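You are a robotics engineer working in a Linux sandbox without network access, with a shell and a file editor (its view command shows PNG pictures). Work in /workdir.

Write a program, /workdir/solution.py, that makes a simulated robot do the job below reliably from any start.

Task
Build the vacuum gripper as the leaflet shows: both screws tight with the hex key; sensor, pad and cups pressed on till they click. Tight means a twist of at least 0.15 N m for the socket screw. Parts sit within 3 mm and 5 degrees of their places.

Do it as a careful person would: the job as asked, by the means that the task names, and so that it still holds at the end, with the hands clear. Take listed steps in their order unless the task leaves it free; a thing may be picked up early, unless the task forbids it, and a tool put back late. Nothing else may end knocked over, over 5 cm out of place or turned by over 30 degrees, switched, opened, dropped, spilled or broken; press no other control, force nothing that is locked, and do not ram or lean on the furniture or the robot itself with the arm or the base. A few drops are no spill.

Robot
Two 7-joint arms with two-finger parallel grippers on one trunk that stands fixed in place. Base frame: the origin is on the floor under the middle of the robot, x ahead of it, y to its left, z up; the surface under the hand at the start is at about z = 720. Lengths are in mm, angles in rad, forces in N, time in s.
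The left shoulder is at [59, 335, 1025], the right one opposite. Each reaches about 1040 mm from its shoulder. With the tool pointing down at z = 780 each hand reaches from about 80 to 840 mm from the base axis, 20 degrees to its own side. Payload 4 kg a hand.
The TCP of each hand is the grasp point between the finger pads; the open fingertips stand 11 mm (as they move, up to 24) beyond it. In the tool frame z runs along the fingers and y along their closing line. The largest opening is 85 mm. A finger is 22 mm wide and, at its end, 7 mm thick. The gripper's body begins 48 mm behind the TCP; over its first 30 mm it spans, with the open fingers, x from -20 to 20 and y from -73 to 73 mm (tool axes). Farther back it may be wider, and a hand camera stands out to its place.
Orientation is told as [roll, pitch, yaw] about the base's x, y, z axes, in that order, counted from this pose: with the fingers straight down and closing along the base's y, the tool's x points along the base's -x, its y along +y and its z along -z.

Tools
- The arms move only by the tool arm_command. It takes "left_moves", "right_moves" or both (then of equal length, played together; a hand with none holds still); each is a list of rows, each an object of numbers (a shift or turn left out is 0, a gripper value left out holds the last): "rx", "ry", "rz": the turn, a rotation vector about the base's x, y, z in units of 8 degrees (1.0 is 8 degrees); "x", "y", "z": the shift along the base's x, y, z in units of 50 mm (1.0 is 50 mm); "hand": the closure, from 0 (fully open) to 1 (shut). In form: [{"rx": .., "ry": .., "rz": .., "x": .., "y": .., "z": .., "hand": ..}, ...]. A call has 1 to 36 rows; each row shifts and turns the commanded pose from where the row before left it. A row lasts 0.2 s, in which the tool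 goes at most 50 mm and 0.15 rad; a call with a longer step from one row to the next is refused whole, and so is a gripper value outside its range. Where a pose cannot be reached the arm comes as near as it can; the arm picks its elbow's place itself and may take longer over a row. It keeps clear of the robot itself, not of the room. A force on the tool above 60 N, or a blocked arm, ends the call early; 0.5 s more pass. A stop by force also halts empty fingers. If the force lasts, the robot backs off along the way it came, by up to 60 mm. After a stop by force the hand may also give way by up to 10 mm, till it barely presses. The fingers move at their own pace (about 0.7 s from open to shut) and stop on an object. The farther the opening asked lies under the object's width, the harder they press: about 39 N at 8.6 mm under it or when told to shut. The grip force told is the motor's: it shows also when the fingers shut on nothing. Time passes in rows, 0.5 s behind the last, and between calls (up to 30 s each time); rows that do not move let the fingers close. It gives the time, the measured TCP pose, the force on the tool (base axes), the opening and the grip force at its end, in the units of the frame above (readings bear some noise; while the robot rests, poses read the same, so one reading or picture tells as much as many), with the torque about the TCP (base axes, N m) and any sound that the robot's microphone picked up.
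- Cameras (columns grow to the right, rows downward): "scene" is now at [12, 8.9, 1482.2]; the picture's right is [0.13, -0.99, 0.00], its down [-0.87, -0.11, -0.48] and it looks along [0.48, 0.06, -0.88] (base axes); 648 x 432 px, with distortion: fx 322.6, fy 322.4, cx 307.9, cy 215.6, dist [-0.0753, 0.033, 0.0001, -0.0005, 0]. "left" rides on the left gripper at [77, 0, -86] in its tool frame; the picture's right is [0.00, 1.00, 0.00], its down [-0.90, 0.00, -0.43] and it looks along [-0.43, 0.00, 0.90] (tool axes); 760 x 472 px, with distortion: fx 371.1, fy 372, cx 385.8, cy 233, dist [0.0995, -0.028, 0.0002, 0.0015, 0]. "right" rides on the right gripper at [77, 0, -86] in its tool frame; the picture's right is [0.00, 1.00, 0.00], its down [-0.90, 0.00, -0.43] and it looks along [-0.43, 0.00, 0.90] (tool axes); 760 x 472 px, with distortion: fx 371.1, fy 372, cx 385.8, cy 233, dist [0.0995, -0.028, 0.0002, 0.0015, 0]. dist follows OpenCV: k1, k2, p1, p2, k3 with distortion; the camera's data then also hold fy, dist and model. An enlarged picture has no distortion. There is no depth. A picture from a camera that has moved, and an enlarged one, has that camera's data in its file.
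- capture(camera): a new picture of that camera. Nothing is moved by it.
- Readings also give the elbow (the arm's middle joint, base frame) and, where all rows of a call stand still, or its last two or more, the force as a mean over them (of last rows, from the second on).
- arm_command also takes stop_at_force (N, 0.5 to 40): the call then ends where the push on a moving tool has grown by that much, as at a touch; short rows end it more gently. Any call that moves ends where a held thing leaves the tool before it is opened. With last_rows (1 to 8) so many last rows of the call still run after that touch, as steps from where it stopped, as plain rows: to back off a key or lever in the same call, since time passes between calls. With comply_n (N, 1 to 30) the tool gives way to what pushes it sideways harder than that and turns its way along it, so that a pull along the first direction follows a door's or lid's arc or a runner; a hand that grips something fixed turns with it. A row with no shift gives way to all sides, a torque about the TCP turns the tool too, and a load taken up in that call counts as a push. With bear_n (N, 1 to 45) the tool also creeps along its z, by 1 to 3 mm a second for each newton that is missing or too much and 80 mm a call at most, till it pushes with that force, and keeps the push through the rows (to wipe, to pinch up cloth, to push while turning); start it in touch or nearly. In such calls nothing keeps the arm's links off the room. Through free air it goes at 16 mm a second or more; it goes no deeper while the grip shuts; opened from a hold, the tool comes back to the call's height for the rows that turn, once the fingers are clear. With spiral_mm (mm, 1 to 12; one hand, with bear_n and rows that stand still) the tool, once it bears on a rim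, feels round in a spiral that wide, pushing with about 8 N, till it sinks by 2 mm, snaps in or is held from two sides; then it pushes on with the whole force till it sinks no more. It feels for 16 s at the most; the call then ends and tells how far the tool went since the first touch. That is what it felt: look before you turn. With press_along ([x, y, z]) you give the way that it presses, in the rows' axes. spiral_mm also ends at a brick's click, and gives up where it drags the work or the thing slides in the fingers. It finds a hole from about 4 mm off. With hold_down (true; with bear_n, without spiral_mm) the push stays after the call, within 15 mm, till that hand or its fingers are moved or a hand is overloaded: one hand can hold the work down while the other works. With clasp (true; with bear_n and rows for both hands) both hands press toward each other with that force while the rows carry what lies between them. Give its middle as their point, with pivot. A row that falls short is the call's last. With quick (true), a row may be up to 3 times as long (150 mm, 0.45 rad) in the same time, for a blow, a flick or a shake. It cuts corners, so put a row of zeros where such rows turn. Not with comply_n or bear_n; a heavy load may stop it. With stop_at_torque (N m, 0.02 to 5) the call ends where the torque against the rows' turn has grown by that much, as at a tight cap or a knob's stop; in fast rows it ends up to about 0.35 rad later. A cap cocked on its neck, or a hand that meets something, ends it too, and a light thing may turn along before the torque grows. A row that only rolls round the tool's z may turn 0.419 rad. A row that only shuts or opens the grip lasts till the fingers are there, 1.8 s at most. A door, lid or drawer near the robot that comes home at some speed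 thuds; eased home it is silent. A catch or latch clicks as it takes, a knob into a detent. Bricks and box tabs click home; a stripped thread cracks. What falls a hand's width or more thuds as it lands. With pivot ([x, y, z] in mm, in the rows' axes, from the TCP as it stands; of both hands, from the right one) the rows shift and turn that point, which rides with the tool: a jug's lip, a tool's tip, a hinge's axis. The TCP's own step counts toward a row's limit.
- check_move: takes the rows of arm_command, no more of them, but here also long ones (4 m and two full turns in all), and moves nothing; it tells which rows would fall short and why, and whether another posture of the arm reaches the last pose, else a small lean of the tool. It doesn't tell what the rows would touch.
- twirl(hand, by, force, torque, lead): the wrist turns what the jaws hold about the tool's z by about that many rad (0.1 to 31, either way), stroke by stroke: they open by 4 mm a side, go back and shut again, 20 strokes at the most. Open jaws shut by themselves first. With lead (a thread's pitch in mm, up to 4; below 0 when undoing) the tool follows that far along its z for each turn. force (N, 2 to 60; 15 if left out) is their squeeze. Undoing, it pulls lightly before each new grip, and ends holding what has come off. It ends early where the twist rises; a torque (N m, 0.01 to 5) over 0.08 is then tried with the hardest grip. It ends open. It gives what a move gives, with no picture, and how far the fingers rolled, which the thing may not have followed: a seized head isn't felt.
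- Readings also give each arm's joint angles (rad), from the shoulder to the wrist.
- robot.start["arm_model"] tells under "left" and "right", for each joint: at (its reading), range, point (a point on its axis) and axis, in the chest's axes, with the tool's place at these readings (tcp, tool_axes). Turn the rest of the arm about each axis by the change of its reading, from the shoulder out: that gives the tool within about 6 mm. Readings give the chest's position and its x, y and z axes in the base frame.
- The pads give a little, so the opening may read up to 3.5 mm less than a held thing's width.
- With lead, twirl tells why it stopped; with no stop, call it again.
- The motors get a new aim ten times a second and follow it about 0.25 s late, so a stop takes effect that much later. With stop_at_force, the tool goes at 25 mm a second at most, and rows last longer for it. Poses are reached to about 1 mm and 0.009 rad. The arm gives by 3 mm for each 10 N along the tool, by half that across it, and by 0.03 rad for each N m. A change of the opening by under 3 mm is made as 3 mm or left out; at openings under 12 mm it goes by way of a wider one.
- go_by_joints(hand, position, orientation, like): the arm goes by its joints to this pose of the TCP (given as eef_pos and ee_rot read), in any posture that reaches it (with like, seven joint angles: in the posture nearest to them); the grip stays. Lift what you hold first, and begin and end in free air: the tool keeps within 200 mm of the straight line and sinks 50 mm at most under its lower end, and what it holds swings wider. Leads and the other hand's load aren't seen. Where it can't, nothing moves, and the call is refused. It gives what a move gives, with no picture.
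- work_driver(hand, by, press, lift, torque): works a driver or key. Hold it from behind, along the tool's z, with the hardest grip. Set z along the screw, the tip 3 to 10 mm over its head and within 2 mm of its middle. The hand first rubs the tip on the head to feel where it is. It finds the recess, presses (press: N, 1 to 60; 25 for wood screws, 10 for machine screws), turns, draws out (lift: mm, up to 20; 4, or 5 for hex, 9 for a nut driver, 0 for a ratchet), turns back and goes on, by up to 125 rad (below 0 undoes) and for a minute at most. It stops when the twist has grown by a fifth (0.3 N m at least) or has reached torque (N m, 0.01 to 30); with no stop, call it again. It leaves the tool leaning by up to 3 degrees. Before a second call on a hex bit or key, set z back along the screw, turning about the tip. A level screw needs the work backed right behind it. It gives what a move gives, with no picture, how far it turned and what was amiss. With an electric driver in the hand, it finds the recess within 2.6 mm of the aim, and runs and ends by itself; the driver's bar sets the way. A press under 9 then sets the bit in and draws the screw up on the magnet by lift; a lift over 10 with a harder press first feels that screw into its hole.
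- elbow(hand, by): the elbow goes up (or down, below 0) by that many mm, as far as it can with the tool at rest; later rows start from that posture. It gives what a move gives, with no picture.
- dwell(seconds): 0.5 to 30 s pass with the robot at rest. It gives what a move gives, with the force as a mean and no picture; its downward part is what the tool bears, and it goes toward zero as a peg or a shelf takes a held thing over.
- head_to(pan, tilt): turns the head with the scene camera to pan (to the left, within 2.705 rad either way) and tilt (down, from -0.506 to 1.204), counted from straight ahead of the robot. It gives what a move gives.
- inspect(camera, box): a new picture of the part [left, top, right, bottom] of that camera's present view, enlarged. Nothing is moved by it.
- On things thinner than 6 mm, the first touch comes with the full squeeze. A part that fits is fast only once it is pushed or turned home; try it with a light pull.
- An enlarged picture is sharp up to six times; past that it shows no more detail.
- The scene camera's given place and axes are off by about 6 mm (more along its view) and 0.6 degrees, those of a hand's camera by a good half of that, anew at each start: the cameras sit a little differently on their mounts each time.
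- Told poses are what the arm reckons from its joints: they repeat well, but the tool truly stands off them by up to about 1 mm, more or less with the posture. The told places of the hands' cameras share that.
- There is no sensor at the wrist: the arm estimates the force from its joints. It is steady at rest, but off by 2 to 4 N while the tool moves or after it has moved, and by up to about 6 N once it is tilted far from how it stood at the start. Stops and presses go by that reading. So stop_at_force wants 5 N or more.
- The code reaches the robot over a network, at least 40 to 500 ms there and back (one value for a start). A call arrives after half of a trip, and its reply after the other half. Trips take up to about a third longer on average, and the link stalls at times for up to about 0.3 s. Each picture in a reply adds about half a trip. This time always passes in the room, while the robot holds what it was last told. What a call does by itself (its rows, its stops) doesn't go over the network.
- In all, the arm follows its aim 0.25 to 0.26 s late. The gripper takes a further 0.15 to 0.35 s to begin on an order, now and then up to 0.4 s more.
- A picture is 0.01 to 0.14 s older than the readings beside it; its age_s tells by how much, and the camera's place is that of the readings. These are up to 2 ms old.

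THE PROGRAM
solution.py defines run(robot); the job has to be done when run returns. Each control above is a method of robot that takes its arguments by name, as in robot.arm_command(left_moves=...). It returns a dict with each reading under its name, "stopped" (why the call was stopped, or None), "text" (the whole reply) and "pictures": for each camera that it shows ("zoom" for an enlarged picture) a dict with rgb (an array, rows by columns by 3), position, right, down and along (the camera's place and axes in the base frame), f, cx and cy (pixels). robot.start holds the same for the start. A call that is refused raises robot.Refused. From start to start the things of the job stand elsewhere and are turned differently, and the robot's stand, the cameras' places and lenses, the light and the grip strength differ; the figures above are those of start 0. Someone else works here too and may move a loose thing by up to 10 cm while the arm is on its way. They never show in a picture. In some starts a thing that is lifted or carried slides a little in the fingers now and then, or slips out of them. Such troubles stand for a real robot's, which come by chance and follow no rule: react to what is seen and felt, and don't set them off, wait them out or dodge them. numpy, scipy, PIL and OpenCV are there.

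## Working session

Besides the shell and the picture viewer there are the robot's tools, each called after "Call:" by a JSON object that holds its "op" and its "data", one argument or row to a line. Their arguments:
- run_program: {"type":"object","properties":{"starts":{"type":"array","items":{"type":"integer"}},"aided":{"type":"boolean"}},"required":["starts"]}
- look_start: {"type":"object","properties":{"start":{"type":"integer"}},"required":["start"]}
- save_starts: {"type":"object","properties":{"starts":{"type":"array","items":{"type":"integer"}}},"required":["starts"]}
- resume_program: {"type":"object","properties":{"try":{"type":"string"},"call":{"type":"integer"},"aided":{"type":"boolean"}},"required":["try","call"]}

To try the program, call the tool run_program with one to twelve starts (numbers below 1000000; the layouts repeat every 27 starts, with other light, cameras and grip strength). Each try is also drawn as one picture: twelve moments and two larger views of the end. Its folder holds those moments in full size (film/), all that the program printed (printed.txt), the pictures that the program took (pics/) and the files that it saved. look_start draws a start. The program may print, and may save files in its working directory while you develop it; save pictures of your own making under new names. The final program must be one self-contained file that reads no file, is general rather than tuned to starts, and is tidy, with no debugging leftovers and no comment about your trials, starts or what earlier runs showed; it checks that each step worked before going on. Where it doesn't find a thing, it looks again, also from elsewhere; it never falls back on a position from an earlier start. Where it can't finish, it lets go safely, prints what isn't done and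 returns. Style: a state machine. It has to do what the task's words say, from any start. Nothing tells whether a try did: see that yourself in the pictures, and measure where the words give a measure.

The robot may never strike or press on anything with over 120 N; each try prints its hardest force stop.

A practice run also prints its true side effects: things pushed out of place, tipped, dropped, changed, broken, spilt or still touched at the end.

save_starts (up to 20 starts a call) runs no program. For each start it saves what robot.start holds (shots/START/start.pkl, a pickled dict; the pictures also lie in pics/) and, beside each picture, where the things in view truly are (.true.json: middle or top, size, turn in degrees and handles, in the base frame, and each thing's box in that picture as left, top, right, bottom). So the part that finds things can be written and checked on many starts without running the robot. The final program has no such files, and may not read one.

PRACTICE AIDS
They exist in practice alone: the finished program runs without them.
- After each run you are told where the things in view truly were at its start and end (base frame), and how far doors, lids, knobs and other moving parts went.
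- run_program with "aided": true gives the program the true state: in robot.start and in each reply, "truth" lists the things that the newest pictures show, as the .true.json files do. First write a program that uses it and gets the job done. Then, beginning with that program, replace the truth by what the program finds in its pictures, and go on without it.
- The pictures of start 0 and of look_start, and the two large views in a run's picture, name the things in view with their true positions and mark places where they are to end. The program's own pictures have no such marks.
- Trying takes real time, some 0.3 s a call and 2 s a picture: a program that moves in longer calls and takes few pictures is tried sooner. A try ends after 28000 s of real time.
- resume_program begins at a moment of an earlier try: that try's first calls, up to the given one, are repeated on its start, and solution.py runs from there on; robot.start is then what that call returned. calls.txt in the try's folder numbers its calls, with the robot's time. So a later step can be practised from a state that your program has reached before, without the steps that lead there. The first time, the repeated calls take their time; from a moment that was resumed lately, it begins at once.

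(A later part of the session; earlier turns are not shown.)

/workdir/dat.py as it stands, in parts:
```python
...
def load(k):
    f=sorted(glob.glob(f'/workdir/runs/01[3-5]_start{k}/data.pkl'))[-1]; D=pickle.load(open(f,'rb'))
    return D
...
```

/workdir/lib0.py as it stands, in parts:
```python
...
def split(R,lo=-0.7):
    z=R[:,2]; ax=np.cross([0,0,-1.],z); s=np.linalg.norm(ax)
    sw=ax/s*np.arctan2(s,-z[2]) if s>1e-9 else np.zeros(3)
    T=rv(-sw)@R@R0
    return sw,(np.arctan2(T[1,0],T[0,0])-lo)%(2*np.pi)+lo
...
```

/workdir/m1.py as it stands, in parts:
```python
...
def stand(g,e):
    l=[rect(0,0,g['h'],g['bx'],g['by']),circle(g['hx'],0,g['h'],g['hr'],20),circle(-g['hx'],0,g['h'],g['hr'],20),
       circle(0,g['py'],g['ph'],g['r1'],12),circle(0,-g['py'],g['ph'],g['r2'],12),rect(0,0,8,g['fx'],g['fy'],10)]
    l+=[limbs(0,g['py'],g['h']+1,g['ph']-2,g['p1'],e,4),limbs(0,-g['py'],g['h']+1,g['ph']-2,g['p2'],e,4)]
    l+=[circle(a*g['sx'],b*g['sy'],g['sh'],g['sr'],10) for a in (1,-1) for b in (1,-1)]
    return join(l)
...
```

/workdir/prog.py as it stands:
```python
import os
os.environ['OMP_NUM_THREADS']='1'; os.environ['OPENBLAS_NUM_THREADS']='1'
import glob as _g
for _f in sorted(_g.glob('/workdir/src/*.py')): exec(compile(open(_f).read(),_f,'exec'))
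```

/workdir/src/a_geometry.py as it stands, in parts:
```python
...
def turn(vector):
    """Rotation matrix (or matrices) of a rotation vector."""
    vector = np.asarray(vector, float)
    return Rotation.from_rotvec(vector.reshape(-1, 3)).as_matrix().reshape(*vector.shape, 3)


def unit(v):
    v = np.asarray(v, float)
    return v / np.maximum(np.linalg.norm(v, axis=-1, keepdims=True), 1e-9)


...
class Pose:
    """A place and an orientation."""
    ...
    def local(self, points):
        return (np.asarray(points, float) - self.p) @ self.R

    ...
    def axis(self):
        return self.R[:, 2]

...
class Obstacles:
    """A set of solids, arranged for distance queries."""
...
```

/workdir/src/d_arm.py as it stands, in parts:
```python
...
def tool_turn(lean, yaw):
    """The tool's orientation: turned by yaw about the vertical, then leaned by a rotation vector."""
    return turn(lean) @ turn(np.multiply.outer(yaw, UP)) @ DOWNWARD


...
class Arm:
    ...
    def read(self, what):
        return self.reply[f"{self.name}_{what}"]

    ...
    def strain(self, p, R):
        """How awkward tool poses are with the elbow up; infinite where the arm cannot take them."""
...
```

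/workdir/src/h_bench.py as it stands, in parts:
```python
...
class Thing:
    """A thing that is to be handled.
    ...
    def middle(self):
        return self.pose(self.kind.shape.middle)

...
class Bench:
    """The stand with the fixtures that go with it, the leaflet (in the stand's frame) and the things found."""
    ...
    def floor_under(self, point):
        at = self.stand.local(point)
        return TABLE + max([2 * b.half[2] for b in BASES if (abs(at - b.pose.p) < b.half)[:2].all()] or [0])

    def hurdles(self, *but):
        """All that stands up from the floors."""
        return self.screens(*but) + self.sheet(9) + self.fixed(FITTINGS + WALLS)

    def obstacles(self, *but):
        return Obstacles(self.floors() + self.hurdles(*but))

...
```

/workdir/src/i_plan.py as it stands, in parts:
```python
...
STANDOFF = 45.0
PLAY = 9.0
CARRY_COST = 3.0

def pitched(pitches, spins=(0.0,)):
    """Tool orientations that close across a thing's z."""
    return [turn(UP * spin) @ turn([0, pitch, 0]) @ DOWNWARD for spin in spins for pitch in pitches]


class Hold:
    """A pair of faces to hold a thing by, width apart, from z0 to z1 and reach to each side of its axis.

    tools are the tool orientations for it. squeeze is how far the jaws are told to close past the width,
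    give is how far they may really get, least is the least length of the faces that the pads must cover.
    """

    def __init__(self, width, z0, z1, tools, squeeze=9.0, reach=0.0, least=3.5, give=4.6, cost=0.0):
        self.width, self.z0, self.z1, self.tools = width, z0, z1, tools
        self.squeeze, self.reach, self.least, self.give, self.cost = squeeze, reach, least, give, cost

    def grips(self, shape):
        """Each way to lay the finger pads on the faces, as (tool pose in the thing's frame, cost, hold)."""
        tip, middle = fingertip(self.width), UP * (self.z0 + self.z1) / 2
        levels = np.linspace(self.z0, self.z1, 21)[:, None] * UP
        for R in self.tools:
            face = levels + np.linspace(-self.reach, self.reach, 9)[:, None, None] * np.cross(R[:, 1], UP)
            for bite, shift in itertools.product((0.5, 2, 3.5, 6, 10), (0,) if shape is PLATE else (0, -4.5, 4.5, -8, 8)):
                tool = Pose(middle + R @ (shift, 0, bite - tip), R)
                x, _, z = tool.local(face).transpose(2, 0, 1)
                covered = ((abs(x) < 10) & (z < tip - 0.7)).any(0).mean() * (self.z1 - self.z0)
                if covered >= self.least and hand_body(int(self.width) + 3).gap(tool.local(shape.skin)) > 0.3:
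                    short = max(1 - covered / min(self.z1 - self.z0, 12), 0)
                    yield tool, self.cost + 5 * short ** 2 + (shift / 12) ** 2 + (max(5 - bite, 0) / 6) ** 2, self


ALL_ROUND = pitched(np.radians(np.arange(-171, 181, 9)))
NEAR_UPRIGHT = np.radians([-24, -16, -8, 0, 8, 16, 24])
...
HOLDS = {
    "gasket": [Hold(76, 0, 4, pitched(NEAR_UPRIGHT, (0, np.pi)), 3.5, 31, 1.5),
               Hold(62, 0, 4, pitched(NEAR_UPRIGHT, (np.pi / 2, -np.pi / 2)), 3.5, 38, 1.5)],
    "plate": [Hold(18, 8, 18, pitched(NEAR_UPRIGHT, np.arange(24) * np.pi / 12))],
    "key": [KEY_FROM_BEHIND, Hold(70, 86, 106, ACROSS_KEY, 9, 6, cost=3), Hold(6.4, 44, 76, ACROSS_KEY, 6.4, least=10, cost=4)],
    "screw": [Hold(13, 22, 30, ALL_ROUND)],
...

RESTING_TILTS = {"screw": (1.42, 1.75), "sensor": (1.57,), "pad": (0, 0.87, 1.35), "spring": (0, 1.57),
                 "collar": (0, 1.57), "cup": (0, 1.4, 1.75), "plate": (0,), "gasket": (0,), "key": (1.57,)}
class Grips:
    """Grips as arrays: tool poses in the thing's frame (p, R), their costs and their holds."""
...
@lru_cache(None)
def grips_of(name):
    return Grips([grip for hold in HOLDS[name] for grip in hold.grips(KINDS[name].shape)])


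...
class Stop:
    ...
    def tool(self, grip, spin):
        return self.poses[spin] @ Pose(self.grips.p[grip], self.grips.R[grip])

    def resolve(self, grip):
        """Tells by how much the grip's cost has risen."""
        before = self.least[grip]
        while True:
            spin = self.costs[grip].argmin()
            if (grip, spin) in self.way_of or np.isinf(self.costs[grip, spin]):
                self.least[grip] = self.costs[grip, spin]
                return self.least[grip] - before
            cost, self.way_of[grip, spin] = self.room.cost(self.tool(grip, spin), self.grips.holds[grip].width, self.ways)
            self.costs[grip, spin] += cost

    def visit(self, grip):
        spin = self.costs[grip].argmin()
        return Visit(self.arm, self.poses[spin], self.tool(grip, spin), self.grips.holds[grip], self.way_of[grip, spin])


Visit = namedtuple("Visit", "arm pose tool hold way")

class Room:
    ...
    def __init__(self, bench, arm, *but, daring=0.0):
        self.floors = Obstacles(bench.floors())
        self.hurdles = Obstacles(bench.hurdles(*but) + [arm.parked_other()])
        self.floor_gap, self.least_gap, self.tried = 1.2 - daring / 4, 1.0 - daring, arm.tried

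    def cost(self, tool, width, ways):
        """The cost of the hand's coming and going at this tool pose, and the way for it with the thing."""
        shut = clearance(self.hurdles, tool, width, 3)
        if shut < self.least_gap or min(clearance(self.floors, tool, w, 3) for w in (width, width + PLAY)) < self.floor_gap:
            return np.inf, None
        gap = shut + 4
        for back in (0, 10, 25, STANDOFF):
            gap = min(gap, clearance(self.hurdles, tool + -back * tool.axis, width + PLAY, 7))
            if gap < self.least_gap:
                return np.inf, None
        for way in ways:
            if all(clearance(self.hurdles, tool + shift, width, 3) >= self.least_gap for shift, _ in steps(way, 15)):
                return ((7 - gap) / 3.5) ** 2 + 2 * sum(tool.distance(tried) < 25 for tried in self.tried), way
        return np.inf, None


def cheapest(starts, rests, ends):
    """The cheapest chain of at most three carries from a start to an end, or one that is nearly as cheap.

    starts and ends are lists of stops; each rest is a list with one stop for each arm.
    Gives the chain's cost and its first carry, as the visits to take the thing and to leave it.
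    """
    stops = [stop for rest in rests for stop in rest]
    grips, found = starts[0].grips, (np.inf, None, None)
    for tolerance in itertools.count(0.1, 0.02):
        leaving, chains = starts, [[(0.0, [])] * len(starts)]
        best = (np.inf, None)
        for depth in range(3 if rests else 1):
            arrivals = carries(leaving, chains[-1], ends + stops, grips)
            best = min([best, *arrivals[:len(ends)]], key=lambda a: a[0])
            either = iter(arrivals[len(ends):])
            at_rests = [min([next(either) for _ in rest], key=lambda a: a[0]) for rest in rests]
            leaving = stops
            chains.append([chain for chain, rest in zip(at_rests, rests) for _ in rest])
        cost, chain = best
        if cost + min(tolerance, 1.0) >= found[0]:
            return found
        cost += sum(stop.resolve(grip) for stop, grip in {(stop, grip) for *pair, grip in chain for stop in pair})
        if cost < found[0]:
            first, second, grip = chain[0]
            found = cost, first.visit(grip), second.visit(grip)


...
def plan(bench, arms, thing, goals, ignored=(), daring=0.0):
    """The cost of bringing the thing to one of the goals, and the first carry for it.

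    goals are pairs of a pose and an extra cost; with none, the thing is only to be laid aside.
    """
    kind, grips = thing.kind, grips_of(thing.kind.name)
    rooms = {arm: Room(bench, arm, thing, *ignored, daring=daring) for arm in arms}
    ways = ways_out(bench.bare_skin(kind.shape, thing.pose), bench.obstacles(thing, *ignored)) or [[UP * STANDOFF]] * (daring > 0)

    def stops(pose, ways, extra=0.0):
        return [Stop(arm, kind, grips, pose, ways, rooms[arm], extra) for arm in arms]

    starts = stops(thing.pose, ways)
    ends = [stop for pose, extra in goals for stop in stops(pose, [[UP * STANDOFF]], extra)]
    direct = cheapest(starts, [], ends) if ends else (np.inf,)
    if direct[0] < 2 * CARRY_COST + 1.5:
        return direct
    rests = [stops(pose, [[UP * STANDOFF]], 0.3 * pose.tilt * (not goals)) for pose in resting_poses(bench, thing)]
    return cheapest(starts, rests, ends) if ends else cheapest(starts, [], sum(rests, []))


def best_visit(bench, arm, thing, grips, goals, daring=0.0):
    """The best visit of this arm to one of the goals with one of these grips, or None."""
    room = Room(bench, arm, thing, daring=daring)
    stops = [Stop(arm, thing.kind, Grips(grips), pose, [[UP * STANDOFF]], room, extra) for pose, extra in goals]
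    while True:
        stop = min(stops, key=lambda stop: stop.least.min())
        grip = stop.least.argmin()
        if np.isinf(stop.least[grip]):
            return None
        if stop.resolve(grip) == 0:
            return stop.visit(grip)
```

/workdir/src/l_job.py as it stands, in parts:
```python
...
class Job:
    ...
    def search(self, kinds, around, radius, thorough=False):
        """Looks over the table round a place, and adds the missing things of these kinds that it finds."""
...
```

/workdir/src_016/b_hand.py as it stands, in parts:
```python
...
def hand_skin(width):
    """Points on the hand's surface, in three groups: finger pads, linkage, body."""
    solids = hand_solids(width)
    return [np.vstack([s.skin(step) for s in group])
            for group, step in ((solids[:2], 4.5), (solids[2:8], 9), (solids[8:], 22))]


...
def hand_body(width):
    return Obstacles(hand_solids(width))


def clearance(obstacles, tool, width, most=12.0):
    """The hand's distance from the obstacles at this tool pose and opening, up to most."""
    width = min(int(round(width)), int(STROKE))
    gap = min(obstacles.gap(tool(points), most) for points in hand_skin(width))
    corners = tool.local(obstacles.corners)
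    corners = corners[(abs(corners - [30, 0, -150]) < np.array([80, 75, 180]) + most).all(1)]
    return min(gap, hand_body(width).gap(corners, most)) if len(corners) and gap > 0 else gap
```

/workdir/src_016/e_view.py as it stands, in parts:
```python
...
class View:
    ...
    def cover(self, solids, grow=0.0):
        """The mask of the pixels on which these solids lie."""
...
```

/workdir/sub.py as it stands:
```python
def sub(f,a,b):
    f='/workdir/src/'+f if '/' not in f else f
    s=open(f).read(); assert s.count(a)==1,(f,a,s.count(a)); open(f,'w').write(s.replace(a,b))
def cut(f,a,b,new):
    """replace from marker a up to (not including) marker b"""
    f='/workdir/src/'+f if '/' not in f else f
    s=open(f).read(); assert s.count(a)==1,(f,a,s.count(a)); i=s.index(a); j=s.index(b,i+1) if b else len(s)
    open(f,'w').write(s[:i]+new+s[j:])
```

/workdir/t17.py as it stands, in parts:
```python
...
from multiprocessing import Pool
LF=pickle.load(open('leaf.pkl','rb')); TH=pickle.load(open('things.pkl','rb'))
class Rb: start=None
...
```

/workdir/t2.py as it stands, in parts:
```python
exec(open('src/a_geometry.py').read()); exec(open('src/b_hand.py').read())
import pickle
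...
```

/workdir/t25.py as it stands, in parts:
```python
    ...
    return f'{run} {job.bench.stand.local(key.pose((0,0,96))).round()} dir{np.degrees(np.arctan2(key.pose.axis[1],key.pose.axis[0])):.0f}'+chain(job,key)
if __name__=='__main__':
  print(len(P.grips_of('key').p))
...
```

```bash
cd /workdir
cat > t26.py <<'EOF'
"""Monte Carlo: things dropped near the fixtures; is there a plan?"""
import sys,time,pickle
from prog import *
import prog as P
from multiprocessing import Pool
LF=pickle.load(open('leaf.pkl','rb'))
class Rb: start=None
def scene(seed):
    r=np.random.default_rng(seed)
    B=Bench(Pose((r.choice([595,645,695]),r.choice([-80,-30,20]),720)),Pose(*LF[0])); plate=B.stand+UP*PLATE_LEVEL
    seat=SEATS[r.choice([2,3,3,4,5,7,9,11,13,15,17])]
    for s in SEATS[:SEATS.index(seat)]:
        t=Thing(s.kind,s.pose(plate)); t.seat=s; B.things.append(t)
    B.things.append(Thing(KINDS['key'],B.stand@KEY_HOME))
    kind=seat.kind; shape=kind.shape; ob=B.obstacles()
    while True:
        u=r.random()
        xy=r.uniform(-85,85,2) if u<0.6 else r.uniform((-70,-470),(30,-290)) if u<0.72 else r.uniform((-130,-290),(130,330))
        tilt=r.choice([t for t in RESTING_TILTS[kind.name] if (kind.name,t) not in(('screw',1.75),('cup',1.75))]+[np.pi]*(kind.name in('cup','pad')))
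        R=turn(UP*r.uniform(0,6.28))@turn([tilt,0,0]); place=B.stand((*xy,0))
        pose=Pose(place-R@shape.middle,R); pose=pose+UP*(B.floor_under(place)+0.2-pose(shape.skin)[:,2].min())
        if ob.gap(pose(shape.skin))<0.1: continue
        if 0.5<tilt<3 and r.random()<0.5:
            d=unit(np.cross(pose.axis,UP))*r.choice([-1,1])
            for _ in range(30):
                q=pose+d
                if ob.gap(q(shape.skin))<0.1 or B.floor_under(q(shape.middle))!=B.floor_under(place): break
                pose=q
        t=Thing(kind,pose); B.things.append(t); return B,t,seat
def one(seed):
    arms=[Arm(Rb,'left'),Arm(Rb,'right')]
    B,t,seat=scene(seed); t0=time.time(); res='NONE'
    for d in DARES:
        c=plan(B,arms,t,[],daring=d)
        if np.isfinite(c[0]): res=f'd{d} w{c[1].hold.width}'; break
    return seed,res,f"{seed} {t.kind.name} at {B.stand.local(t.middle).round()} tilt{np.degrees(t.pose.tilt):.0f}@{np.degrees(np.arctan2(t.pose.axis[1],t.pose.axis[0])):.0f} stand{B.stand.p[:2]} {res} t{time.time()-t0:.0f}"
DARES=getattr(P,'DARINGS',(0,1.5,3.5))
if __name__=='__main__':
    seeds=eval(sys.argv[1]); out=[]
    for s,res,txt in Pool(2).imap(one,seeds):
        out.append((s,res))
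        if res=='NONE' or len(sys.argv)>2: print(txt,flush=True)
    from collections import Counter
    print(Counter(r.split()[0] for _,r in out)); print('hard',[s for s,r in out if not r.startswith('d0')])
EOF
time python3 t26.py 'range(200)'
```

```text
1 collar at [ 76. -32.   9.] tilt90@62 stand[645. -30.] NONE t9
17 screw at [-26. -45.  14.] tilt81@49 stand[695.  20.] NONE t12
20 screw at [83. 33.  6.] tilt81@71 stand[695. -80.] NONE t3
27 screw at [-29.  70.   6.] tilt81@-166 stand[595.  20.] NONE t4
32 cup at [-30.  32.  17.] tilt80@-100 stand[695. -80.] NONE t28
37 spring at [ 34. -31.  15.] tilt90@72 stand[595.  20.] NONE t17
47 spring at [-80. 106.   7.] tilt90@25 stand[595.  20.] NONE t5
48 spring at [33. 26. 15.] tilt90@-139 stand[595. -30.] NONE t22
75 screw at [  -2. -302.   12.] tilt81@-180 stand[645. -80.] NONE t4
77 spring at [-28. -31.  15.] tilt90@50 stand[595.  20.] NONE t17
81 screw at [-68. -38.   6.] tilt81@-74 stand[595. -30.] NONE t8
87 screw at [ 0. 39. 14.] tilt81@18 stand[645. -30.] NONE t14
90 screw at [  10. -395.    6.] tilt81@-90 stand[645. -30.] NONE t4
108 cup at [ -6. -34.  17.] tilt80@-63 stand[595.  20.] NONE t37
109 sensor at [-47.  74.   8.] tilt90@-20 stand[645. -30.] NONE t5
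114 cup at [35. 18. 18.] tilt0@0 stand[595.  20.] NONE t108
120 screw at [26. 13. 14.] tilt81@112 stand[595.  20.] NONE t17
137 screw at [-5. 30. 14.] tilt81@10 stand[645.  20.] NONE t11
141 collar at [-32.  36.  17.] tilt90@175 stand[645.  20.] NONE t15
143 collar at [48. 15. 17.] tilt90@-133 stand[695. -30.] NONE t14
151 cup at [ 69. -11.  10.] tilt180@-78 stand[695. -30.] NONE t4
153 spring at [ 60. -20.   7.] tilt90@-108 stand[695.  20.] NONE t4
158 screw at [-14.  44.  14.] tilt81@-95 stand[645.  20.] NONE t12
166 screw at [-60. -28.   6.] tilt81@-113 stand[695.  20.] NONE t6
178 screw at [ 44. -38.  14.] tilt81@124 stand[645.  20.] NONE t12
182 screw at [-25.  25.  14.] tilt81@-99 stand[695. -80.] NONE t11
185 cup at [-18. -27.  17.] tilt80@-25 stand[595. -80.] NONE t29
Still running in the background as job /tmp/bash_jobs.1000/bef31459f35c (pid 6865).
```

```bash
cd /workdir && cat /tmp/bash_jobs.1000/bef31459f35c/stdout | tail -5; python3 - <<'EOF'
import re,glob,numpy as np
for f in sorted(glob.glob('runs/01[568]_start*/log.txt')):
    L=open(f).read().split('\n'); stand=None; want=None; out=[]
    for l in L:
        m=re.search(r'calibrate L .*<(\S+) (\S+) 720',l) or (re.search(r'calibrate L .*-> \S+ <(\S+) (\S+) ',l))
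        if m: stand=np.array([float(m[1]),float(m[2])])
        m=re.search(r'still_holds \w -> False',l)
        if m: want=l.split()[0]
        m=re.search(r'locate \w (\w+) .*-> <(\S+) (\S+) (\S+) t(\d+)',l)
        if m and want:
            out.append(f"{m[1]}({float(m[2])-stand[0]:.0f},{float(m[3])-stand[1]:.0f},{float(m[4])-720:.0f})t{m[5]}"); want=None
    if out: print(f[5:-8],*out)
EOF
```

```text
178 screw at [ 44. -38.  14.] tilt81@124 stand[645.  20.] NONE t12
182 screw at [-25.  25.  14.] tilt81@-99 stand[695. -80.] NONE t11
185 cup at [-18. -27.  17.] tilt80@-25 stand[595. -80.] NONE t29
Counter({'d0': 143, 'NONE': 27, 'd1.5': 15, 'd3.5': 15})
hard [1, 8, 17, 20, 27, 30, 32, 37, 41, 45, 47, 48, 50, 51, 56, 57, 59, 67, 75, 76, 77, 81, 82, 83, 87, 90, 93, 99, 103, 107, 108, 109, 114, 116, 120, 137, 138, 140, 141, 143, 144, 149, 151, 153, 155, 158, 161, 166, 168, 178, 180, 182, 185, 190, 191, 195, 199]
016_start0 screw(-220,60,2)t80 screw(-87,-361,4)t81 key(-162,-186,9)t90
016_start10 cup(-208,47,8)t81 cup(-72,-15,8)t81 cup(-35,113,8)t80 cup(-183,251,19)t180 cup(-182,-123,19)t180
016_start11 spring(165,359,4)t89
016_start2 plate(53,-83,8)t5 cup(-264,201,8)t82 cup(-35,-107,8)t82
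016_start3 cup(-210,239,0)t0
016_start4 key(-235,-160,7)t89 key(-14,-89,10)t88
016_start8 key(-175,-266,8)t90
016_start9 cup(-154,286,0)t0
018_start0 screw(-149,-239,3)t81 screw(-164,-193,2)t81 key(-132,-245,4)t87 key(-119,-232,7)t89 sensor(-81,326,8)t90 collar(-240,65,0)t0 cup(71,71,8)t79
018_start11 sensor(-300,195,8)t88 screw(-11,88,2)t79 screw(-291,66,3)t81
018_start12 screw(-169,67,2)t81 screw(-213,74,5)t81
018_start13 key(-328,-242,106)t180 sensor(-197,-122,34)t180
018_start14 screw(22,-0,43)t2 key(-452,-157,25)t98 key(134,-436,3)t87
018_start16 screw(-305,179,3)t81
018_start17 screw(-98,-291,3)t81 screw(-143,-326,4)t81
018_start4 key(-342,-53,7)t89 key(-274,-181,8)t90
018_start8 screw(-14,-228,9)t80
```

```bash
cd /workdir && cp -r src src_018 && python3 - <<'EOF'
from sub import *
sub('i_plan.py','''    give is how far they may really get, least is the least length of the faces that the pads must cover.
    """

    def __init__(self, width, z0, z1, tools, squeeze=9.0, reach=0.0, least=3.5, give=4.6, cost=0.0):
        self.width, self.z0, self.z1, self.tools = width, z0, z1, tools
''','''    give is how far they may really get, least is the least length of the faces that the pads must cover.
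    All of this is told in frame, a pose in the thing's own frame.
    """

    def __init__(self, width, z0, z1, tools, squeeze=9.0, reach=0.0, least=3.5, give=4.6, cost=0.0, frame=Pose()):
        self.width, self.z0, self.z1, self.tools, self.frame = width, z0, z1, tools, frame
''')
sub('i_plan.py','''                if covered >= self.least and hand_body''','''                tool = self.frame @ tool
                if covered >= self.least and hand_body''')
sub('i_plan.py','''ALL_ROUND = pitched(''','''def end_to_end(shape, radius, **more):
    """The hold by the two end faces of a round thing."""
    return Hold(shape.height, -radius, radius, pitched([0.0], (0, np.pi)), reach=radius, cost=2,
                frame=Pose(shape.middle, turn([np.pi / 2, 0, 0])), **more)


ALL_ROUND = pitched(''')
sub('i_plan.py','''RESTING_TILTS = {''','''HOLDS_IN_NEED = {
    "screw": [end_to_end(SCREW, 4), Hold(8, 3, 20, ALL_ROUND, 8, least=6, cost=2)],
    "sensor": [end_to_end(SENSOR, 5), Hold(12, 1, 11, ALL_ROUND, least=5, cost=2)],
    "spring": [end_to_end(SPRING, 7, give=7)],
    "collar": [end_to_end(COLLAR, 9)],
    "cup": [end_to_end(CUP, 7, squeeze=8.5, give=7)]}

RESTING_TILTS = {''')
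sub('i_plan.py','''def grips_of(name):
    return Grips([grip for hold in HOLDS[name] for grip in hold.grips(KINDS[name].shape)])''','''def grips_of(name, in_need):
    holds = HOLDS[name] + HOLDS_IN_NEED.get(name, []) * in_need
    return Grips([grip for hold in holds for grip in hold.grips(KINDS[name].shape)])''')
sub('i_plan.py','grips_of(thing.kind.name)','grips_of(thing.kind.name, daring > 0)')
sub('i_plan.py','''        self.floor_gap, self.least_gap, self.tried = 1.2 - daring / 4, 1.0 - daring, arm.tried
''','''        self.floor_gap, self.least_gap, self.play = 1.2 - 0.8 * daring, 1.0 - 1.8 * daring, 9.0 - 5 * daring
        self.tried = arm.tried
''')
sub('i_plan.py','(width, width + PLAY))','(width, width + self.play))')
sub('i_plan.py','tool.axis, width + PLAY, 7))','tool.axis, width + self.play, 7))')
sub('i_plan.py','PLAY = 9.0\n','DARINGS = (0.0, 0.4, 1.0)\n')
sub('i_plan.py','''        return Visit(self.arm, self.poses[spin], self.tool(grip, spin), self.grips.holds[grip], self.way_of[grip, spin])''',
'''        hold = self.grips.holds[grip]
        return Visit(self.arm, self.poses[spin], self.tool(grip, spin), hold, hold.width + self.room.play, self.way_of[grip, spin])''')
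sub('i_plan.py','"arm pose tool hold way"','"arm pose tool hold opening way"')
sub('i_plan.py','''    for tolerance in itertools.count(0.1, 0.02):
        leaving''','''    for rounds in itertools.count():
        if rounds == 60:
            for stop, grip in itertools.product(starts, range(len(grips.cost))):
                stop.resolve(grip)
        leaving''')
sub('i_plan.py','min(tolerance, 1.0)','min(0.1 + 0.02 * rounds, 1.0)')
sub('i_plan.py','''                return self.least[grip] - before
''','''                return self.least[grip] - before if np.isfinite(before) else 0.0
''')
EOF
time python3 t26.py '[1, 8, 17, 20, 27, 30, 32, 37, 41, 45, 47, 48, 50, 51, 56, 57, 59, 67, 75, 76, 77, 81, 82, 83, 87, 90, 93, 99, 103, 107, 108, 109, 114, 116, 120, 137, 138, 140, 141, 143, 144, 149, 151, 153, 155, 158, 161, 166, 168, 178, 180, 182, 185, 190, 191, 195, 199]' v
```

```text
1 collar at [ 76. -32.   9.] tilt90@62 stand[645. -30.] NONE t6
8 screw at [-41. -54.  14.] tilt81@-20 stand[695. -80.] d0.4 w13 t10
17 screw at [-26. -45.  14.] tilt81@49 stand[695.  20.] NONE t13
20 screw at [83. 33.  6.] tilt81@71 stand[695. -80.] NONE t5
27 screw at [-29.  70.   6.] tilt81@-166 stand[595.  20.] d1.0 w30.0 t5
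30 collar at [16. 48. 13.] tilt0@0 stand[595. -80.] d1.0 w18 t63
32 cup at [-30.  32.  17.] tilt80@-100 stand[695. -80.] NONE t25
37 spring at [ 34. -31.  15.] tilt90@72 stand[595.  20.] NONE t25
41 cup at [-42. -24.  17.] tilt80@124 stand[645.  20.] d1.0 w20 t26
45 collar at [81. 26.  9.] tilt90@-170 stand[695. -30.] d0.4 w18 t2
47 spring at [-80. 106.   7.] tilt90@25 stand[595.  20.] d0.4 w16.0 t2
48 spring at [33. 26. 15.] tilt90@-139 stand[595. -30.] NONE t24
50 collar at [ 99. -21.   9.] tilt90@143 stand[695.  20.] d0.4 w18 t2
51 cup at [ 60. -28.  10.] tilt0@0 stand[645.  20.] d1.0 w20 t61
56 pad at [ 64. -74.  17.] tilt50@-144 stand[645.  20.] d1.0 w52 t21
57 cup at [ 38. -36.  18.] tilt0@0 stand[595.  20.] NONE t91
59 collar at [-25. -59.  17.] tilt90@-32 stand[695. -30.] d0.4 w18 t10
67 spring at [-34.  17.  16.] tilt0@0 stand[695. -30.] NONE t48
75 screw at [  -2. -302.   12.] tilt81@-180 stand[645. -80.] d0.4 w30.0 t3
76 spring at [ 91. -19.   7.] tilt90@-22 stand[645.  20.] d0.4 w14 t1
77 spring at [-28. -31.  15.] tilt90@50 stand[595.  20.] NONE t24
81 screw at [-68. -38.   6.] tilt81@-74 stand[595. -30.] d1.0 w8 t4
82 collar at [109. -27.   9.] tilt90@-112 stand[695.  20.] d0.4 w18 t2
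83 spring at [-24. -60.  15.] tilt90@86 stand[695. -80.] d1.0 w14 t14
87 screw at [ 0. 39. 14.] tilt81@18 stand[645. -30.] NONE t13
90 screw at [  10. -395.    6.] tilt81@-90 stand[645. -30.] NONE t4
93 spring at [-15. 184.  13.] tilt90@-98 stand[695.  20.] d0.4 w16.0 t3
99 collar at [108.  32.   9.] tilt90@114 stand[695. -30.] d1.0 w18 t3
103 screw at [85. 79.  6.] tilt81@-53 stand[645. -80.] d0.4 w30.0 t2
107 cup at [50.  4. 17.] tilt80@-62 stand[595. -30.] d1.0 w20 t36
108 cup at [ -6. -34.  17.] tilt80@-63 stand[595.  20.] NONE t30
109 sensor at [-47.  74.   8.] tilt90@-20 stand[645. -30.] d0.4 w34.0 t2
114 cup at [35. 18. 18.] tilt0@0 stand[595.  20.] NONE t95
116 spring at [142.  42.   7.] tilt90@125 stand[595. -80.] d1.0 w16.0 t2
120 screw at [26. 13. 14.] tilt81@112 stand[595.  20.] NONE t13
137 screw at [-5. 30. 14.] tilt81@10 stand[645.  20.] NONE t10
138 collar at [75. 62.  9.] tilt90@123 stand[645. -30.] d1.0 w18 t3
140 collar at [-48. -56.  17.] tilt90@-54 stand[645.  20.] d0.4 w18 t10
141 collar at [-32.  36.  17.] tilt90@175 stand[645.  20.] NONE t15
143 collar at [48. 15. 17.] tilt90@-133 stand[695. -30.] NONE t21
144 sensor at [-69. -35.   8.] tilt90@-64 stand[595.  20.] d0.4 w12 t5
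149 cup at [41. -7. 18.] tilt0@0 stand[595. -80.] NONE t107
151 cup at [ 69. -11.  10.] tilt180@-78 stand[695. -30.] NONE t4
153 spring at [ 60. -20.   7.] tilt90@-108 stand[695.  20.] NONE t3
155 cup at [ 24. -43.  18.] tilt180@171 stand[595. -80.] NONE t99
158 screw at [-14.  44.  14.] tilt81@-95 stand[645.  20.] d1.0 w8 t20
161 spring at [-41.  15.  15.] tilt90@-28 stand[695. -30.] NONE t20
166 screw at [-60. -28.   6.] tilt81@-113 stand[695.  20.] NONE t6
168 screw at [ 67. 101.   6.] tilt81@35 stand[645. -80.] d0.4 w13 t3
178 screw at [ 44. -38.  14.] tilt81@124 stand[645.  20.] NONE t13
180 spring at [-48. -54.  15.] tilt90@100 stand[595. -30.] d0.4 w14 t11
182 screw at [-25.  25.  14.] tilt81@-99 stand[695. -80.] NONE t10
185 cup at [-18. -27.  17.] tilt80@-25 stand[595. -80.] NONE t37
190 screw at [ -49. -336.    6.] tilt81@-92 stand[595. -30.] d0.4 w30.0 t2
191 screw at [48. 18. 14.] tilt81@-97 stand[595.  20.] d0.4 w13 t11
195 screw at [-42. 104.   6.] tilt81@-28 stand[595. -80.] d1.0 w13 t6
199 cup at [-60.   8.   9.] tilt80@-91 stand[645.  20.] d0.4 w20 t9
Counter({'NONE': 26, 'd0.4': 18, 'd1.0': 13})
hard [1, 17, 20, 27, 30, 32, 37, 41, 48, 51, 56, 57, 67, 77, 81, 83, 87, 90, 99, 107, 108, 114, 116, 120, 137, 138, 141, 143, 149, 151, 153, 155, 158, 161, 166, 178, 182, 185, 195]
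real	9m18.551s
user	18m20.506s
sys	0m0.566s
```

```bash
cd /workdir && python3 - <<'EOF'
from sub import *
sub('b_hand.py','''    gap = min(obstacles.gap(tool(points), most) for points in hand_skin(width))
    corners = tool.local(obstacles.corners)
    corners = corners[(abs(corners - [30, 0, -150]) < np.array([80, 75, 180]) + most).all(1)]
    return min(gap, hand_body(width).gap(corners, most)) if len(corners) and gap > 0 else gap
''','''    for points in hand_skin(width):
        most = obstacles.gap(tool(points), max(most, 0))
        if most < -1:
            return most
    corners = tool.local(obstacles.corners)
    corners = corners[(abs(corners - [30, 0, -150]) < np.array([80, 75, 180]) + most).all(1)]
    return hand_body(width).gap(corners, most) if len(corners) else most
''')
sub('b_hand.py','''        most = obstacles.gap(tool(points), max(most, 0))
''','''        most = obstacles.gap(tool(points), most)
''')
sub('i_plan.py','''def best_visit(''','''def plan_push(bench, arms, thing):
    """How the shut fingertips can best push the thing into the open: an arm, its first tool pose and the shift, or None."""
    obstacles, fixed = bench.obstacles(thing), Obstacles(bench.hurdles(thing) + bench.fixed(BASES) * bool(thing.middle[2] < TABLE + 11))
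    skin, pads = thing.pose(thing.kind.shape.skin), hand_skin(0)[0]
    low, high = skin[:, 2].min(), skin[:, 2].max()
    least = min(obstacles.gap(skin + UP), 0.5) - 0.8
    column = thing.middle + np.arange(0, 70, 7)[:, None] * UP
    leans = [(0, 0, 0)] + [lean * side for lean in (0.3, 0.6, 0.9) for side in RING[::4]]
    turns = np.array([tool_turn(lean, yaw) for lean in leans for yaw in np.arange(8) * np.pi / 4])
    options = []
    for way in RING[::3]:
        shifts = list(itertools.takewhile(lambda shift: obstacles.gap(skin + UP + shift) > least, np.arange(4, 61, 4)[:, None] * way))
        gains = [(fixed.gap(column + shift, 30) - fixed.gap(column, 30)) / 2 + np.linalg.norm(shift) / 20 for shift in shifts]
        for R, z in itertools.product(turns, {low + 2.5, max(low + 2.5, high - 4)} if len(shifts) > 2 else ()):
            tip = pads @ R.T
            tip = tip[tip[:, 2] < tip[:, 2].min() + high - z]
            p = thing.middle - tip.mean(0)
            p += way * ((skin @ way).min() - 3 - ((p + tip) @ way).max()) + UP * (z - p[2] - tip[:, 2].min())
            options.append((Pose(p, R), shifts, gains))
    if not options:
        return None
    p, R = np.array([tool.p for tool, *_ in options]), np.array([tool.R for tool, *_ in options])
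    costs = [(cost - max(option[2]), cost, arm, *option) for arm in arms for cost, option in zip(arm.strain(p, R), options)]
    best = (0.0, None)
    for bound, cost, arm, tool, shifts, gains in sorted(costs, key=lambda c: c[0]):
        if bound > best[0] - 0.5:
            break
        if all(clearance(obstacles, tool + -back * tool.axis, 0, 3) > 1.2 for back in (0, 10, 25, STANDOFF)):
            for shift, gain in zip(shifts, gains):
                if clearance(obstacles, tool + shift, 0, 3) < 1.2:
                    break
                best = min(best, (cost - gain, (arm, tool, shift)), key=lambda b: b[0])
    return best[1]


def best_visit(''')
EOF
cat > t27.py <<'EOF'
from t26 import *
def two(seed):
    arms=[Arm(Rb,'left'),Arm(Rb,'right')]
    B,t,seat=scene(seed); txt=f"{seed} {t.kind.name} at {B.stand.local(t.middle).round()} x{B.stand.p[0]:.0f}"
    for i in range(3):
        t0=time.time(); r=plan_push(B,arms,t)
        if not r: return txt+f' NO PUSH t{time.time()-t0:.0f}'
        arm,tool,shift=r; t.pose=t.pose+shift*(1-3/np.linalg.norm(shift))
        txt+=f' push {arm.name[0]} lean{180-np.degrees(tool.tilt):.0f} {shift[:2].round()} t{time.time()-t0:.0f}'
        sk=t.pose(t.kind.shape.skin); q=t.pose+UP*(B.floor_under(t.middle)+0.2-sk[:,2].min())
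        if B.obstacles(t).gap(q(t.kind.shape.skin))>0: t.pose=q
        c=plan(B,arms,t,[],daring=0.4)
        if np.isfinite(c[0]): return txt+' OK'
    return txt+' STUCK'
if __name__=='__main__':
    for r in Pool(2).imap(two,eval(sys.argv[1])): print(r,flush=True)
EOF
time python3 t27.py '[1, 17, 20, 27, 30, 32, 37, 41, 48, 51, 56, 57, 67, 77, 81, 83, 87, 90, 99, 107, 108, 114, 116, 120, 137, 138, 141, 143, 149, 151, 153, 155, 158, 161, 166, 178, 182, 185, 195]'
```

```text
1 collar at [ 76. -32.   9.] x645 push r lean52 [ 0. 12.] t5 push r lean17 [ 42. -42.] t3 OK
17 screw at [-26. -45.  14.] x695 push r lean52 [4. 0.] t3 NO PUSH t3
20 screw at [83. 33.  6.] x695 push l lean34 [ -0. -12.] t2 push r lean17 [11. 11.] t2 OK
27 screw at [-29.  70.   6.] x595 push l lean34 [-60.   0.] t1 OK
30 collar at [16. 48. 13.] x595 push r lean52 [-36.   0.] t6 push l lean52 [36.  0.] t5 push r lean52 [-36.   0.] t5 STUCK
32 cup at [-30.  32.  17.] x695 push l lean52 [-11. -11.] t4 push l lean34 [11. 26.] t4 push l lean52 [8. 8.] t7 OK
37 spring at [ 34. -31.  15.] x595 push l lean17 [-3. -3.] t3 NO PUSH t3
41 cup at [-42. -24.  17.] x645 push r lean34 [ 11. -26.] t3 push r lean52 [ 8. -8.] t4 NO PUSH t3
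48 spring at [33. 26. 15.] x595 push l lean52 [ 3. -3.] t3 push l lean52 [ 3. -3.] t3 NO PUSH t3
51 cup at [ 60. -28.  10.] x645 NO PUSH t2
56 pad at [ 64. -74.  17.] x645 push r lean17 [-55. -23.] t1 OK
57 cup at [ 38. -36.  18.] x595 push r lean52 [ 5. 11.] t6 push r lean52 [2. 4.] t4 push r lean52 [2. 4.] t3 STUCK
67 spring at [-34.  17.  16.] x695 NO PUSH t2
77 spring at [-28. -31.  15.] x595 push r lean34 [ 6. -6.] t3 push r lean34 [ 4. -2.] t3 NO PUSH t3
81 screw at [-68. -38.   6.] x595 push l lean52 [ 23. -55.] t1 OK
83 spring at [-24. -60.  15.] x695 push r lean52 [-60.   0.] t2 OK
87 screw at [ 0. 39. 14.] x645 NO PUSH t2
90 screw at [  10. -395.    6.] x645 push r lean52 [ -0. -52.] t1 OK
99 collar at [108.  32.   9.] x695 push l lean34 [-21.  52.] t0 OK
107 cup at [50.  4. 17.] x595 NO PUSH t2
108 cup at [ -6. -34.  17.] x595 NO PUSH t2
114 cup at [35. 18. 18.] x595 NO PUSH t3
116 spring at [142.  42.   7.] x595 push l lean52 [-20.  48.] t1 OK
120 screw at [26. 13. 14.] x595 NO PUSH t2
137 screw at [-5. 30. 14.] x645 NO PUSH t2
138 collar at [75. 62.  9.] x645 push l lean34 [ 23. -55.] t1 OK
141 collar at [-32.  36.  17.] x645 push l lean34 [-11. -11.] t6 push l lean52 [12. 30.] t8 OK
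143 collar at [48. 15. 17.] x695 NO PUSH t2
149 cup at [41. -7. 18.] x595 NO PUSH t2
151 cup at [ 69. -11.  10.] x695 NO PUSH t2
153 spring at [ 60. -20.   7.] x695 NO PUSH t1
155 cup at [ 24. -43.  18.] x595 NO PUSH t3
158 screw at [-14.  44.  14.] x645 push l lean52 [-25. -25.] t2 push l lean34 [11. 26.] t3 push l lean34 [-20. -20.] t5 OK
161 spring at [-41.  15.  15.] x695 NO PUSH t5
166 screw at [-60. -28.   6.] x695 push r lean34 [-23. -55.] t1 OK
178 screw at [ 44. -38.  14.] x645 push r lean52 [ 0. 16.] t4 NO PUSH t3
182 screw at [-25.  25.  14.] x695 push l lean52 [-8. -8.] t2 push l lean52 [11. 26.] t2 push l lean52 [-20. -20.] t4 STUCK
185 cup at [-18. -27.  17.] x595 NO PUSH t3
195 screw at [-42. 104.   6.] x595 push r lean0 [-52. -21.] t0 OK
real	2m16.154s
user	4m21.842s
sys	0m0.880s
```

```bash
cd /workdir && ./lg 018_start0 1218 1268 165 | grep -v -E "make_sure|settle"; echo; ./lg 018_start8 700 722 165 | grep -v -E "make_sure|settle"
```

```text
1220 2357.8 . dwell {'seconds': 0.5} heard: snap [ 469.5 -338.9 1010.1] F [-0.9 -1.6 -1.4]
1221 2359.1 plan cup[707.4 43.7 729.3] .. -> [inf None None] cpu5.3
1221 2359.1 unblock cup[707.4 43.7 729.3] [[<595.6 -80.5 804.8 t0@-136 y-0> 0.00]]
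1221 2359.1 plan cup[707.4 43.7 729.3] .. daring=1.50 -> [inf None None] cpu6.2
1221 2359.1 pick 
1224 2386.2 . elbow {'hand': 'right', 'by': 200} [659.5 68.4 775.5] F [-0.2 0.5 -0.9]
1226 2387.3 refit cup 0.89 moved [-0.2 0. -0.1] turned0.1 err[-0.8 -0.3 0.2] tilt79
1227 2389.0 . arm_command {'stop_at_force': 6.0} stopped in row 3 (right hand): the force on the tool changed by as much as was asked; the commanded pose now lies on
1227 2389.0 feel right <692.6 52.3 748.8 t127@-24 y5> step=5 -> 41.88 at[663. 68.6 773.6] F[ 1.3 -0.6 -1.1] op29.2 
1228 2390.4 PRINT pick: something is in the way of the fingers at the cup
1234 2401.6 locate R cup [707.4 43.7 729.3] cup[707.4 43.7 729.3] -> <716.4 40.8 727.2 t78@165 y17> err[-0.4 -0.8 0.2] tilt79 cpu1.5
1234 2401.6 plan cup[707.6 43.2 729.2] .. -> [inf None None] cpu5.3
1234 2401.6 unblock cup[707.6 43.2 729.2] [[<595.6 -80.5 804.8 t0@-136 y-0> 0.00]]
1234 2401.6 plan cup[707.6 43.2 729.2] .. daring=1.50 -> [inf None None] cpu5.8
1234 2401.6 pick 
1237 2424.0 refit cup 0.86 moved [-0.4 0.7 -0.1] turned0.8 err[-0.8 -0.1 0.1] tilt79
1238 2425.5 . arm_command {'stop_at_force': 6.0} stopped in row 3 (right hand): the force on the tool changed by as much as was asked; the commanded pose now lies on
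1238 2425.5 feel right <691.8 53.0 749.7 t128@-25 y4> step=5 -> 43.79 at[661.8 69.1 777.3] F[ 2.6 0.6 -1.1] op29.2 
1239 2426.8 PRINT pick: something is in the way of the fingers at the cup
1245 2436.3 locate R cup [707.6 43.2 729.2] cup[707.6 43.2 729.2] -> <716.6 40.8 727.2 t78@165 y17> err[-0.2 -0.8 0.2] tilt79 cpu1.7
1245 2436.3 plan cup[707.8 43.2 729.2] .. -> [inf None None] cpu5.5
1245 2436.3 unblock cup[707.8 43.2 729.2] [[<595.6 -80.5 804.8 t0@-136 y-0> 0.00]]
1245 2436.3 plan cup[707.8 43.2 729.2] .. daring=1.50 -> [16.26 (right at <716.6 40.8 727.2 t78@165 y-144> tool <691.3 52.6 750.9 t128@-24 y5> w20 way1) (right at <5
1245 2436.3 pick 
1248 2453.4 refit cup 0.87 moved [-0.7 0.4 -0.1] turned0.8 err[-0.9 -0.4 0.1] tilt79
1249 2455.1 . arm_command {'stop_at_force': 6.0} stopped in row 3 (right hand): the force on the tool changed by as much as was asked; the commanded pose now lies on
1249 2455.1 feel right <690.6 53.3 750.6 t128@-25 y4> step=5 -> 40.95 at[662.8 69.3 776.2] F[ 1.8 -1.2 -1.4] op29.6 
1250 2456.3 PRINT pick: something is in the way of the fingers at the cup
1256 2467.3 locate R cup [707.8 43.2 729.2] cup[707.8 43.2 729.2] -> <716.5 40.8 727.4 t78@164 y17> err[-0.3 -0.7 0.3] tilt79 cpu1.8
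1256 2467.3 plan cup[707.7 43.3 729.3] .. -> [inf None None] cpu5.8
1256 2467.3 unblock cup[707.7 43.3 729.3] [[<595.6 -80.5 804.8 t0@-136 y-0> 0.00]]
1256 2467.3 plan cup[707.7 43.3 729.3] .. daring=1.50 -> [inf None None] cpu6.5
1256 2467.3 pick 
1259 2496.4 refit cup 0.83 moved [-0.6 0.8 -0.3] turned0.9 err[-0.9 0.1 -0. ] tilt79
1260 2499.2 feel right <694.6 52.7 751.1 t136@-28 y-179> step=5 -> -0.07 at[694.4 52.8 750.8] F[ 0.3 -3.1 -2.3] op29.6 
1261 2500.6 set_width right 11.50 -> None op16.0 gf12.6 F[ 0.7 -3.9 -1.5] 
1263 2503.2 insert 
1263 2503.2 insert R cup at (-50, -50)
1265 2512.8 still_holds R -> True op16.0 gf12.7 
1266 2512.8 refit cup 0.86 moved [-0.6 -0.2 -0. ] turned0.3 err[0.2 0.1 1.4] tilt1
1266 2512.8 measure_grip R -> 0.66 <-1.0 0.5 33.7 t144@0 y-180> cup[595.2 -80.9 842.4] op16.00 err[0.2 0.1 1.4] tilt1 
1267 2512.8 refit plate 0.00 moved [-1. 0.3 -0.3] turned0.4 err[-0.3 1.7 0.1] tilt0
1268 2515.0 feel right <579.6 -70.5 842.4 t144@-31 y-31> step=5 -> -0.11 at[579.6 -70.2 842.3] F[ 0.3 -2.3 -0.9] op20.3 

 700 1477.6 feel left <544.1 -79.9 820.5 t180@-31 y-39> step=5 -> -0.65 at[544.1 -79.6 819.9] F[-2.9 -1.2 2.8] op18.5 
 700 1477.6 lower L <544.1 -79.9 820.5 t180@-31 y-39> 15.20 -> True 
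 701 1478.8 set_width left 27.00 -> None op27.3 gf0.1 F[-2.5 -1.1 3. ] 
 702 1480.0 check 
 704 1481.1 refit collar 0.93 moved [-0.4 0.1 -1.2] turned0.4 err[-0.3 0.1 -1. ] tilt0
 704 1481.1 sits_right L None -> True 
 704 1481.1 fasten 
 704 1481.1 plan cup[663.8 103.4 735.4] .. -> [3.00 (left at <663.8 103.4 726.0 t0@0 y153> tool <663.8 103.4 758.6 t180@0 y-27> w20 way1) (left at <644.2 20.4 804.8 
 704 1481.1 pick 
 707 1485.6 refit cup 0.93 moved [-0.3 -0.2 -0. ] turned0.0 err[-0.5 0.2 0.3] tilt0
 708 1487.9 . arm_command {'stop_at_force': 6.0} stopped in row 7 (left hand): the force on the tool changed by as much as was asked; the commanded pose now lies on 
 708 1487.9 feel left <663.5 103.2 758.6 t180@0 y-27> step=5 -> 21.29 at[662.8 103.5 779.9] F[-1.8 -0.3 -0.7] op27.3 
 709 1489.1 PRINT pick: something is in the way of the fingers at the cup
 715 1494.6 locate L cup [663.8 103.4 735.4] cup[663.8 103.4 735.4] -> <663.7 103.5 726.0 t0@-118 y-0> err[-0.3 0.5 0.4] tilt0 
 715 1494.6 plan cup[663.7 103.5 735.4] .. -> [3.00 (left at <663.7 103.5 726.0 t0@0 y167> tool <663.7 103.5 758.6 t180@0 y-13> w20 way1) (left at <644.2 20.4 804.8 
 715 1494.6 pick 
 718 1497.5 refit cup 0.94 moved [-0.2 -0.4 0. ] turned0.0 err[-0.5 0. 0.4] tilt0
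 719 1500.1 feel left <663.5 103.0 758.7 t180@0 y-13> step=5 -> -1.08 at[663.3 103.6 757.6] F[-1. 0.3 0.5] op27.3 
 722 1504.2 set_width left 11.50 -> None op15.6 gf15.8 F[-0.5 -0.9 3.4] 
```

```bash
cd /workdir && for x in "16 1138 1168" "8 522 544" "17 922 944"; do set -- $x; echo "== $1"; ./lg 018_start$1 $2 $3 165 | grep -v -E "make_sure|settle"; done; ./lg 018_start16 528 540 170
```

```text
== 16
1142 2176.5 . arm_command {} heard: snap [701.9 -33.3 846.9] F [-2.4 0.9 18.5]
1144 2178.7 plan cup[ 557.3 -130.7 729.4] .. -> [3.02 (right at <557.3 -130.7 720.0 t0@0 y-173> tool <557.3 -130.7 752.6 t180@0 y7> w20 way1) (right at <694.8 -128.9
1144 2178.7 pick 
1148 2185.4 refit cup 0.28 moved [-0.3 -0.1 0. ] turned0.0 err[-137. -100.8 -83.6] tilt0
1148 2185.4 PRINT pick: the cup is not where it was
1154 2192.9 locate R cup [ 557.3 -130.7 729.4] cup[ 557.3 -130.7 729.4] -> <557.3 -130.6 720.0 t0@-175 y-0> err[-136.7 -100.6 -83.6] tilt0 
1154 2192.9 plan cup[ 557.3 -130.6 729.4] .. -> [3.02 (right at <557.3 -130.6 720.0 t0@0 y-175> tool <557.3 -130.6 752.6 t180@0 y5> w20 way1) (right at <694.8 -128.9
1154 2192.9 pick 
1157 2196.7 refit cup 0.00 moved [ 0. -0. -0.] turned0.0 err[-136.6 -100.6 -83.7] tilt0
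1157 2196.7 PRINT pick: the cup is not where it was
1163 2203.6 locate R cup [ 557.3 -130.6 729.4] cup[ 557.3 -130.6 729.4] -> <557.2 -130.6 720.0 t0@-13 y0> err[-136.8 -100.6 -83.6] tilt0 
1163 2203.6 plan cup[ 557.2 -130.6 729.4] .. -> [3.00 (right at <557.2 -130.6 720.0 t0@0 y-163> tool <557.2 -130.6 752.6 t180@0 y17> w20 way1) (right at <694.8 -128.
1163 2203.6 pick 
1166 2207.7 refit cup 0.88 moved [-0.1 -0.2 0.1] turned0.0 err[-136.8 -100.8 -83.6] tilt0
1167 2210.4 feel right <557.2 -130.8 752.7 t180@0 y17> step=5 -> 0.28 at[ 557.8 -130.3 753. ] F[-0.4 0.3 0.1] op29.3 
== 8
 527 1242.9 . dwell {'seconds': 0.5} heard: snap [ 469.7 -340.8 1010.8] F [-2.4 -0.3 1.9]
 528 1244.2 plan spring[512.7 -80.8 728. ] list6 -> [3.29 (right at <512.7 -80.8 720.0 t0@0 y179> tool <512.7 -80.8 746.4 t180@0 y-1> w14 way1) (right at <644.3 20.6
 528 1244.2 pick 
 532 1251.7 refit spring 0.00 moved [-0.1 -0.1 0. ] turned0.0 err[-0.3 0.1 0. ] tilt0
 532 1251.7 PRINT pick: the spring is not where it was
 538 1259.3 locate R spring [512.7 -80.8 728. ] spring[512.7 -80.8 728. ] -> <513.2 -80.4 720.4 t3@-141 y-0> err[-0.2 0.3 0.4] tilt0 
 538 1259.3 plan spring[512.8 -80.7 728.4] list6 -> [3.25 (right at <513.2 -80.4 720.4 t3@-141 y-171> tool <512.1 -81.3 746.8 t177@39 y9> w14 way1) (right at <644.3 
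 538 1259.3 pick 
 541 1262.8 refit spring 0.35 moved [ 0.3 -0.4 -0. ] turned0.1 err[ 0.1 -0.1 0.4] tilt0
 542 1265.7 feel right <512.4 -81.7 746.8 t177@40 y9> step=5 -> -0.95 at[513.1 -81. 745.9] F[-2.4 -2. 0.1] op23.1 
== 17
 922 2078.8 feel right <594.0 18.7 841.4 t180@81 y40> step=5 -> -0.41 at[594.1 18.6 841. ] F[2. 1.8 1. ] op13.3 
 924 2082.0 . arm_command {'stop_at_force': 6.0} stopped in row 6 (right hand): the force on the tool changed by as much as was asked; the commanded pose now lies on
 924 2082.0 feel right <594.0 18.7 808.0 t180@81 y40> step=5 -> 11.59 at[593.5 18.9 819.6] F[1.1 2. 0.8] op13.3 
 924 2082.0 lower R <594.0 18.7 808.0 t180@81 y40> 29.40 -> True 
 925 2083.4 set_width right 23.00 -> None op23.1 gf0.1 F[1.9 3.1 0. ] 
 926 2085.0 check 
 928 2086.3 refit spring 0.84 moved [-0.4 -0.3 -0. ] turned0.3 err[-0.9 -0.3 0.3] tilt0
 928 2086.3 sits_right R None -> True 
 928 2086.3 fasten 
 928 2086.3 plan spring[781.2 238.2 728. ] list6 -> [3.17 (left at <781.2 238.2 720.0 t0@0 y176> tool <777.9 238.4 748.7 t171@-4 y-4> w14 way1) (left at <595.1 -80.9
 928 2086.3 pick 
 932 2093.8 refit spring 0.00 moved [ 1.9 0.3 -0. ] turned0.0 err[-7.9 30.5 -0. ] tilt0
 932 2093.8 PRINT pick: the spring is not where it was
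 934 2099.2 . elbow {'hand': 'left', 'by': 200} [697.6 277.9 834.6] F [ 0.8 1.6 -0.8]
 939 2106.1 locate L spring [781.2 238.2 728. ] spring[781.2 238.2 728. ] -> None 
 939 2106.1 search [spring] [781.2 238.2 728. ] 150 False
 533 897.0 locate L screw [638.2 -41.3 745. ] -> None cpu7.2
 536 904.7 PRINT look_again: there is no place to look from
 536 904.7 look_again 
 536 904.7 search [screw] [645.3 -80.1 720. ] inf thorough=True
```

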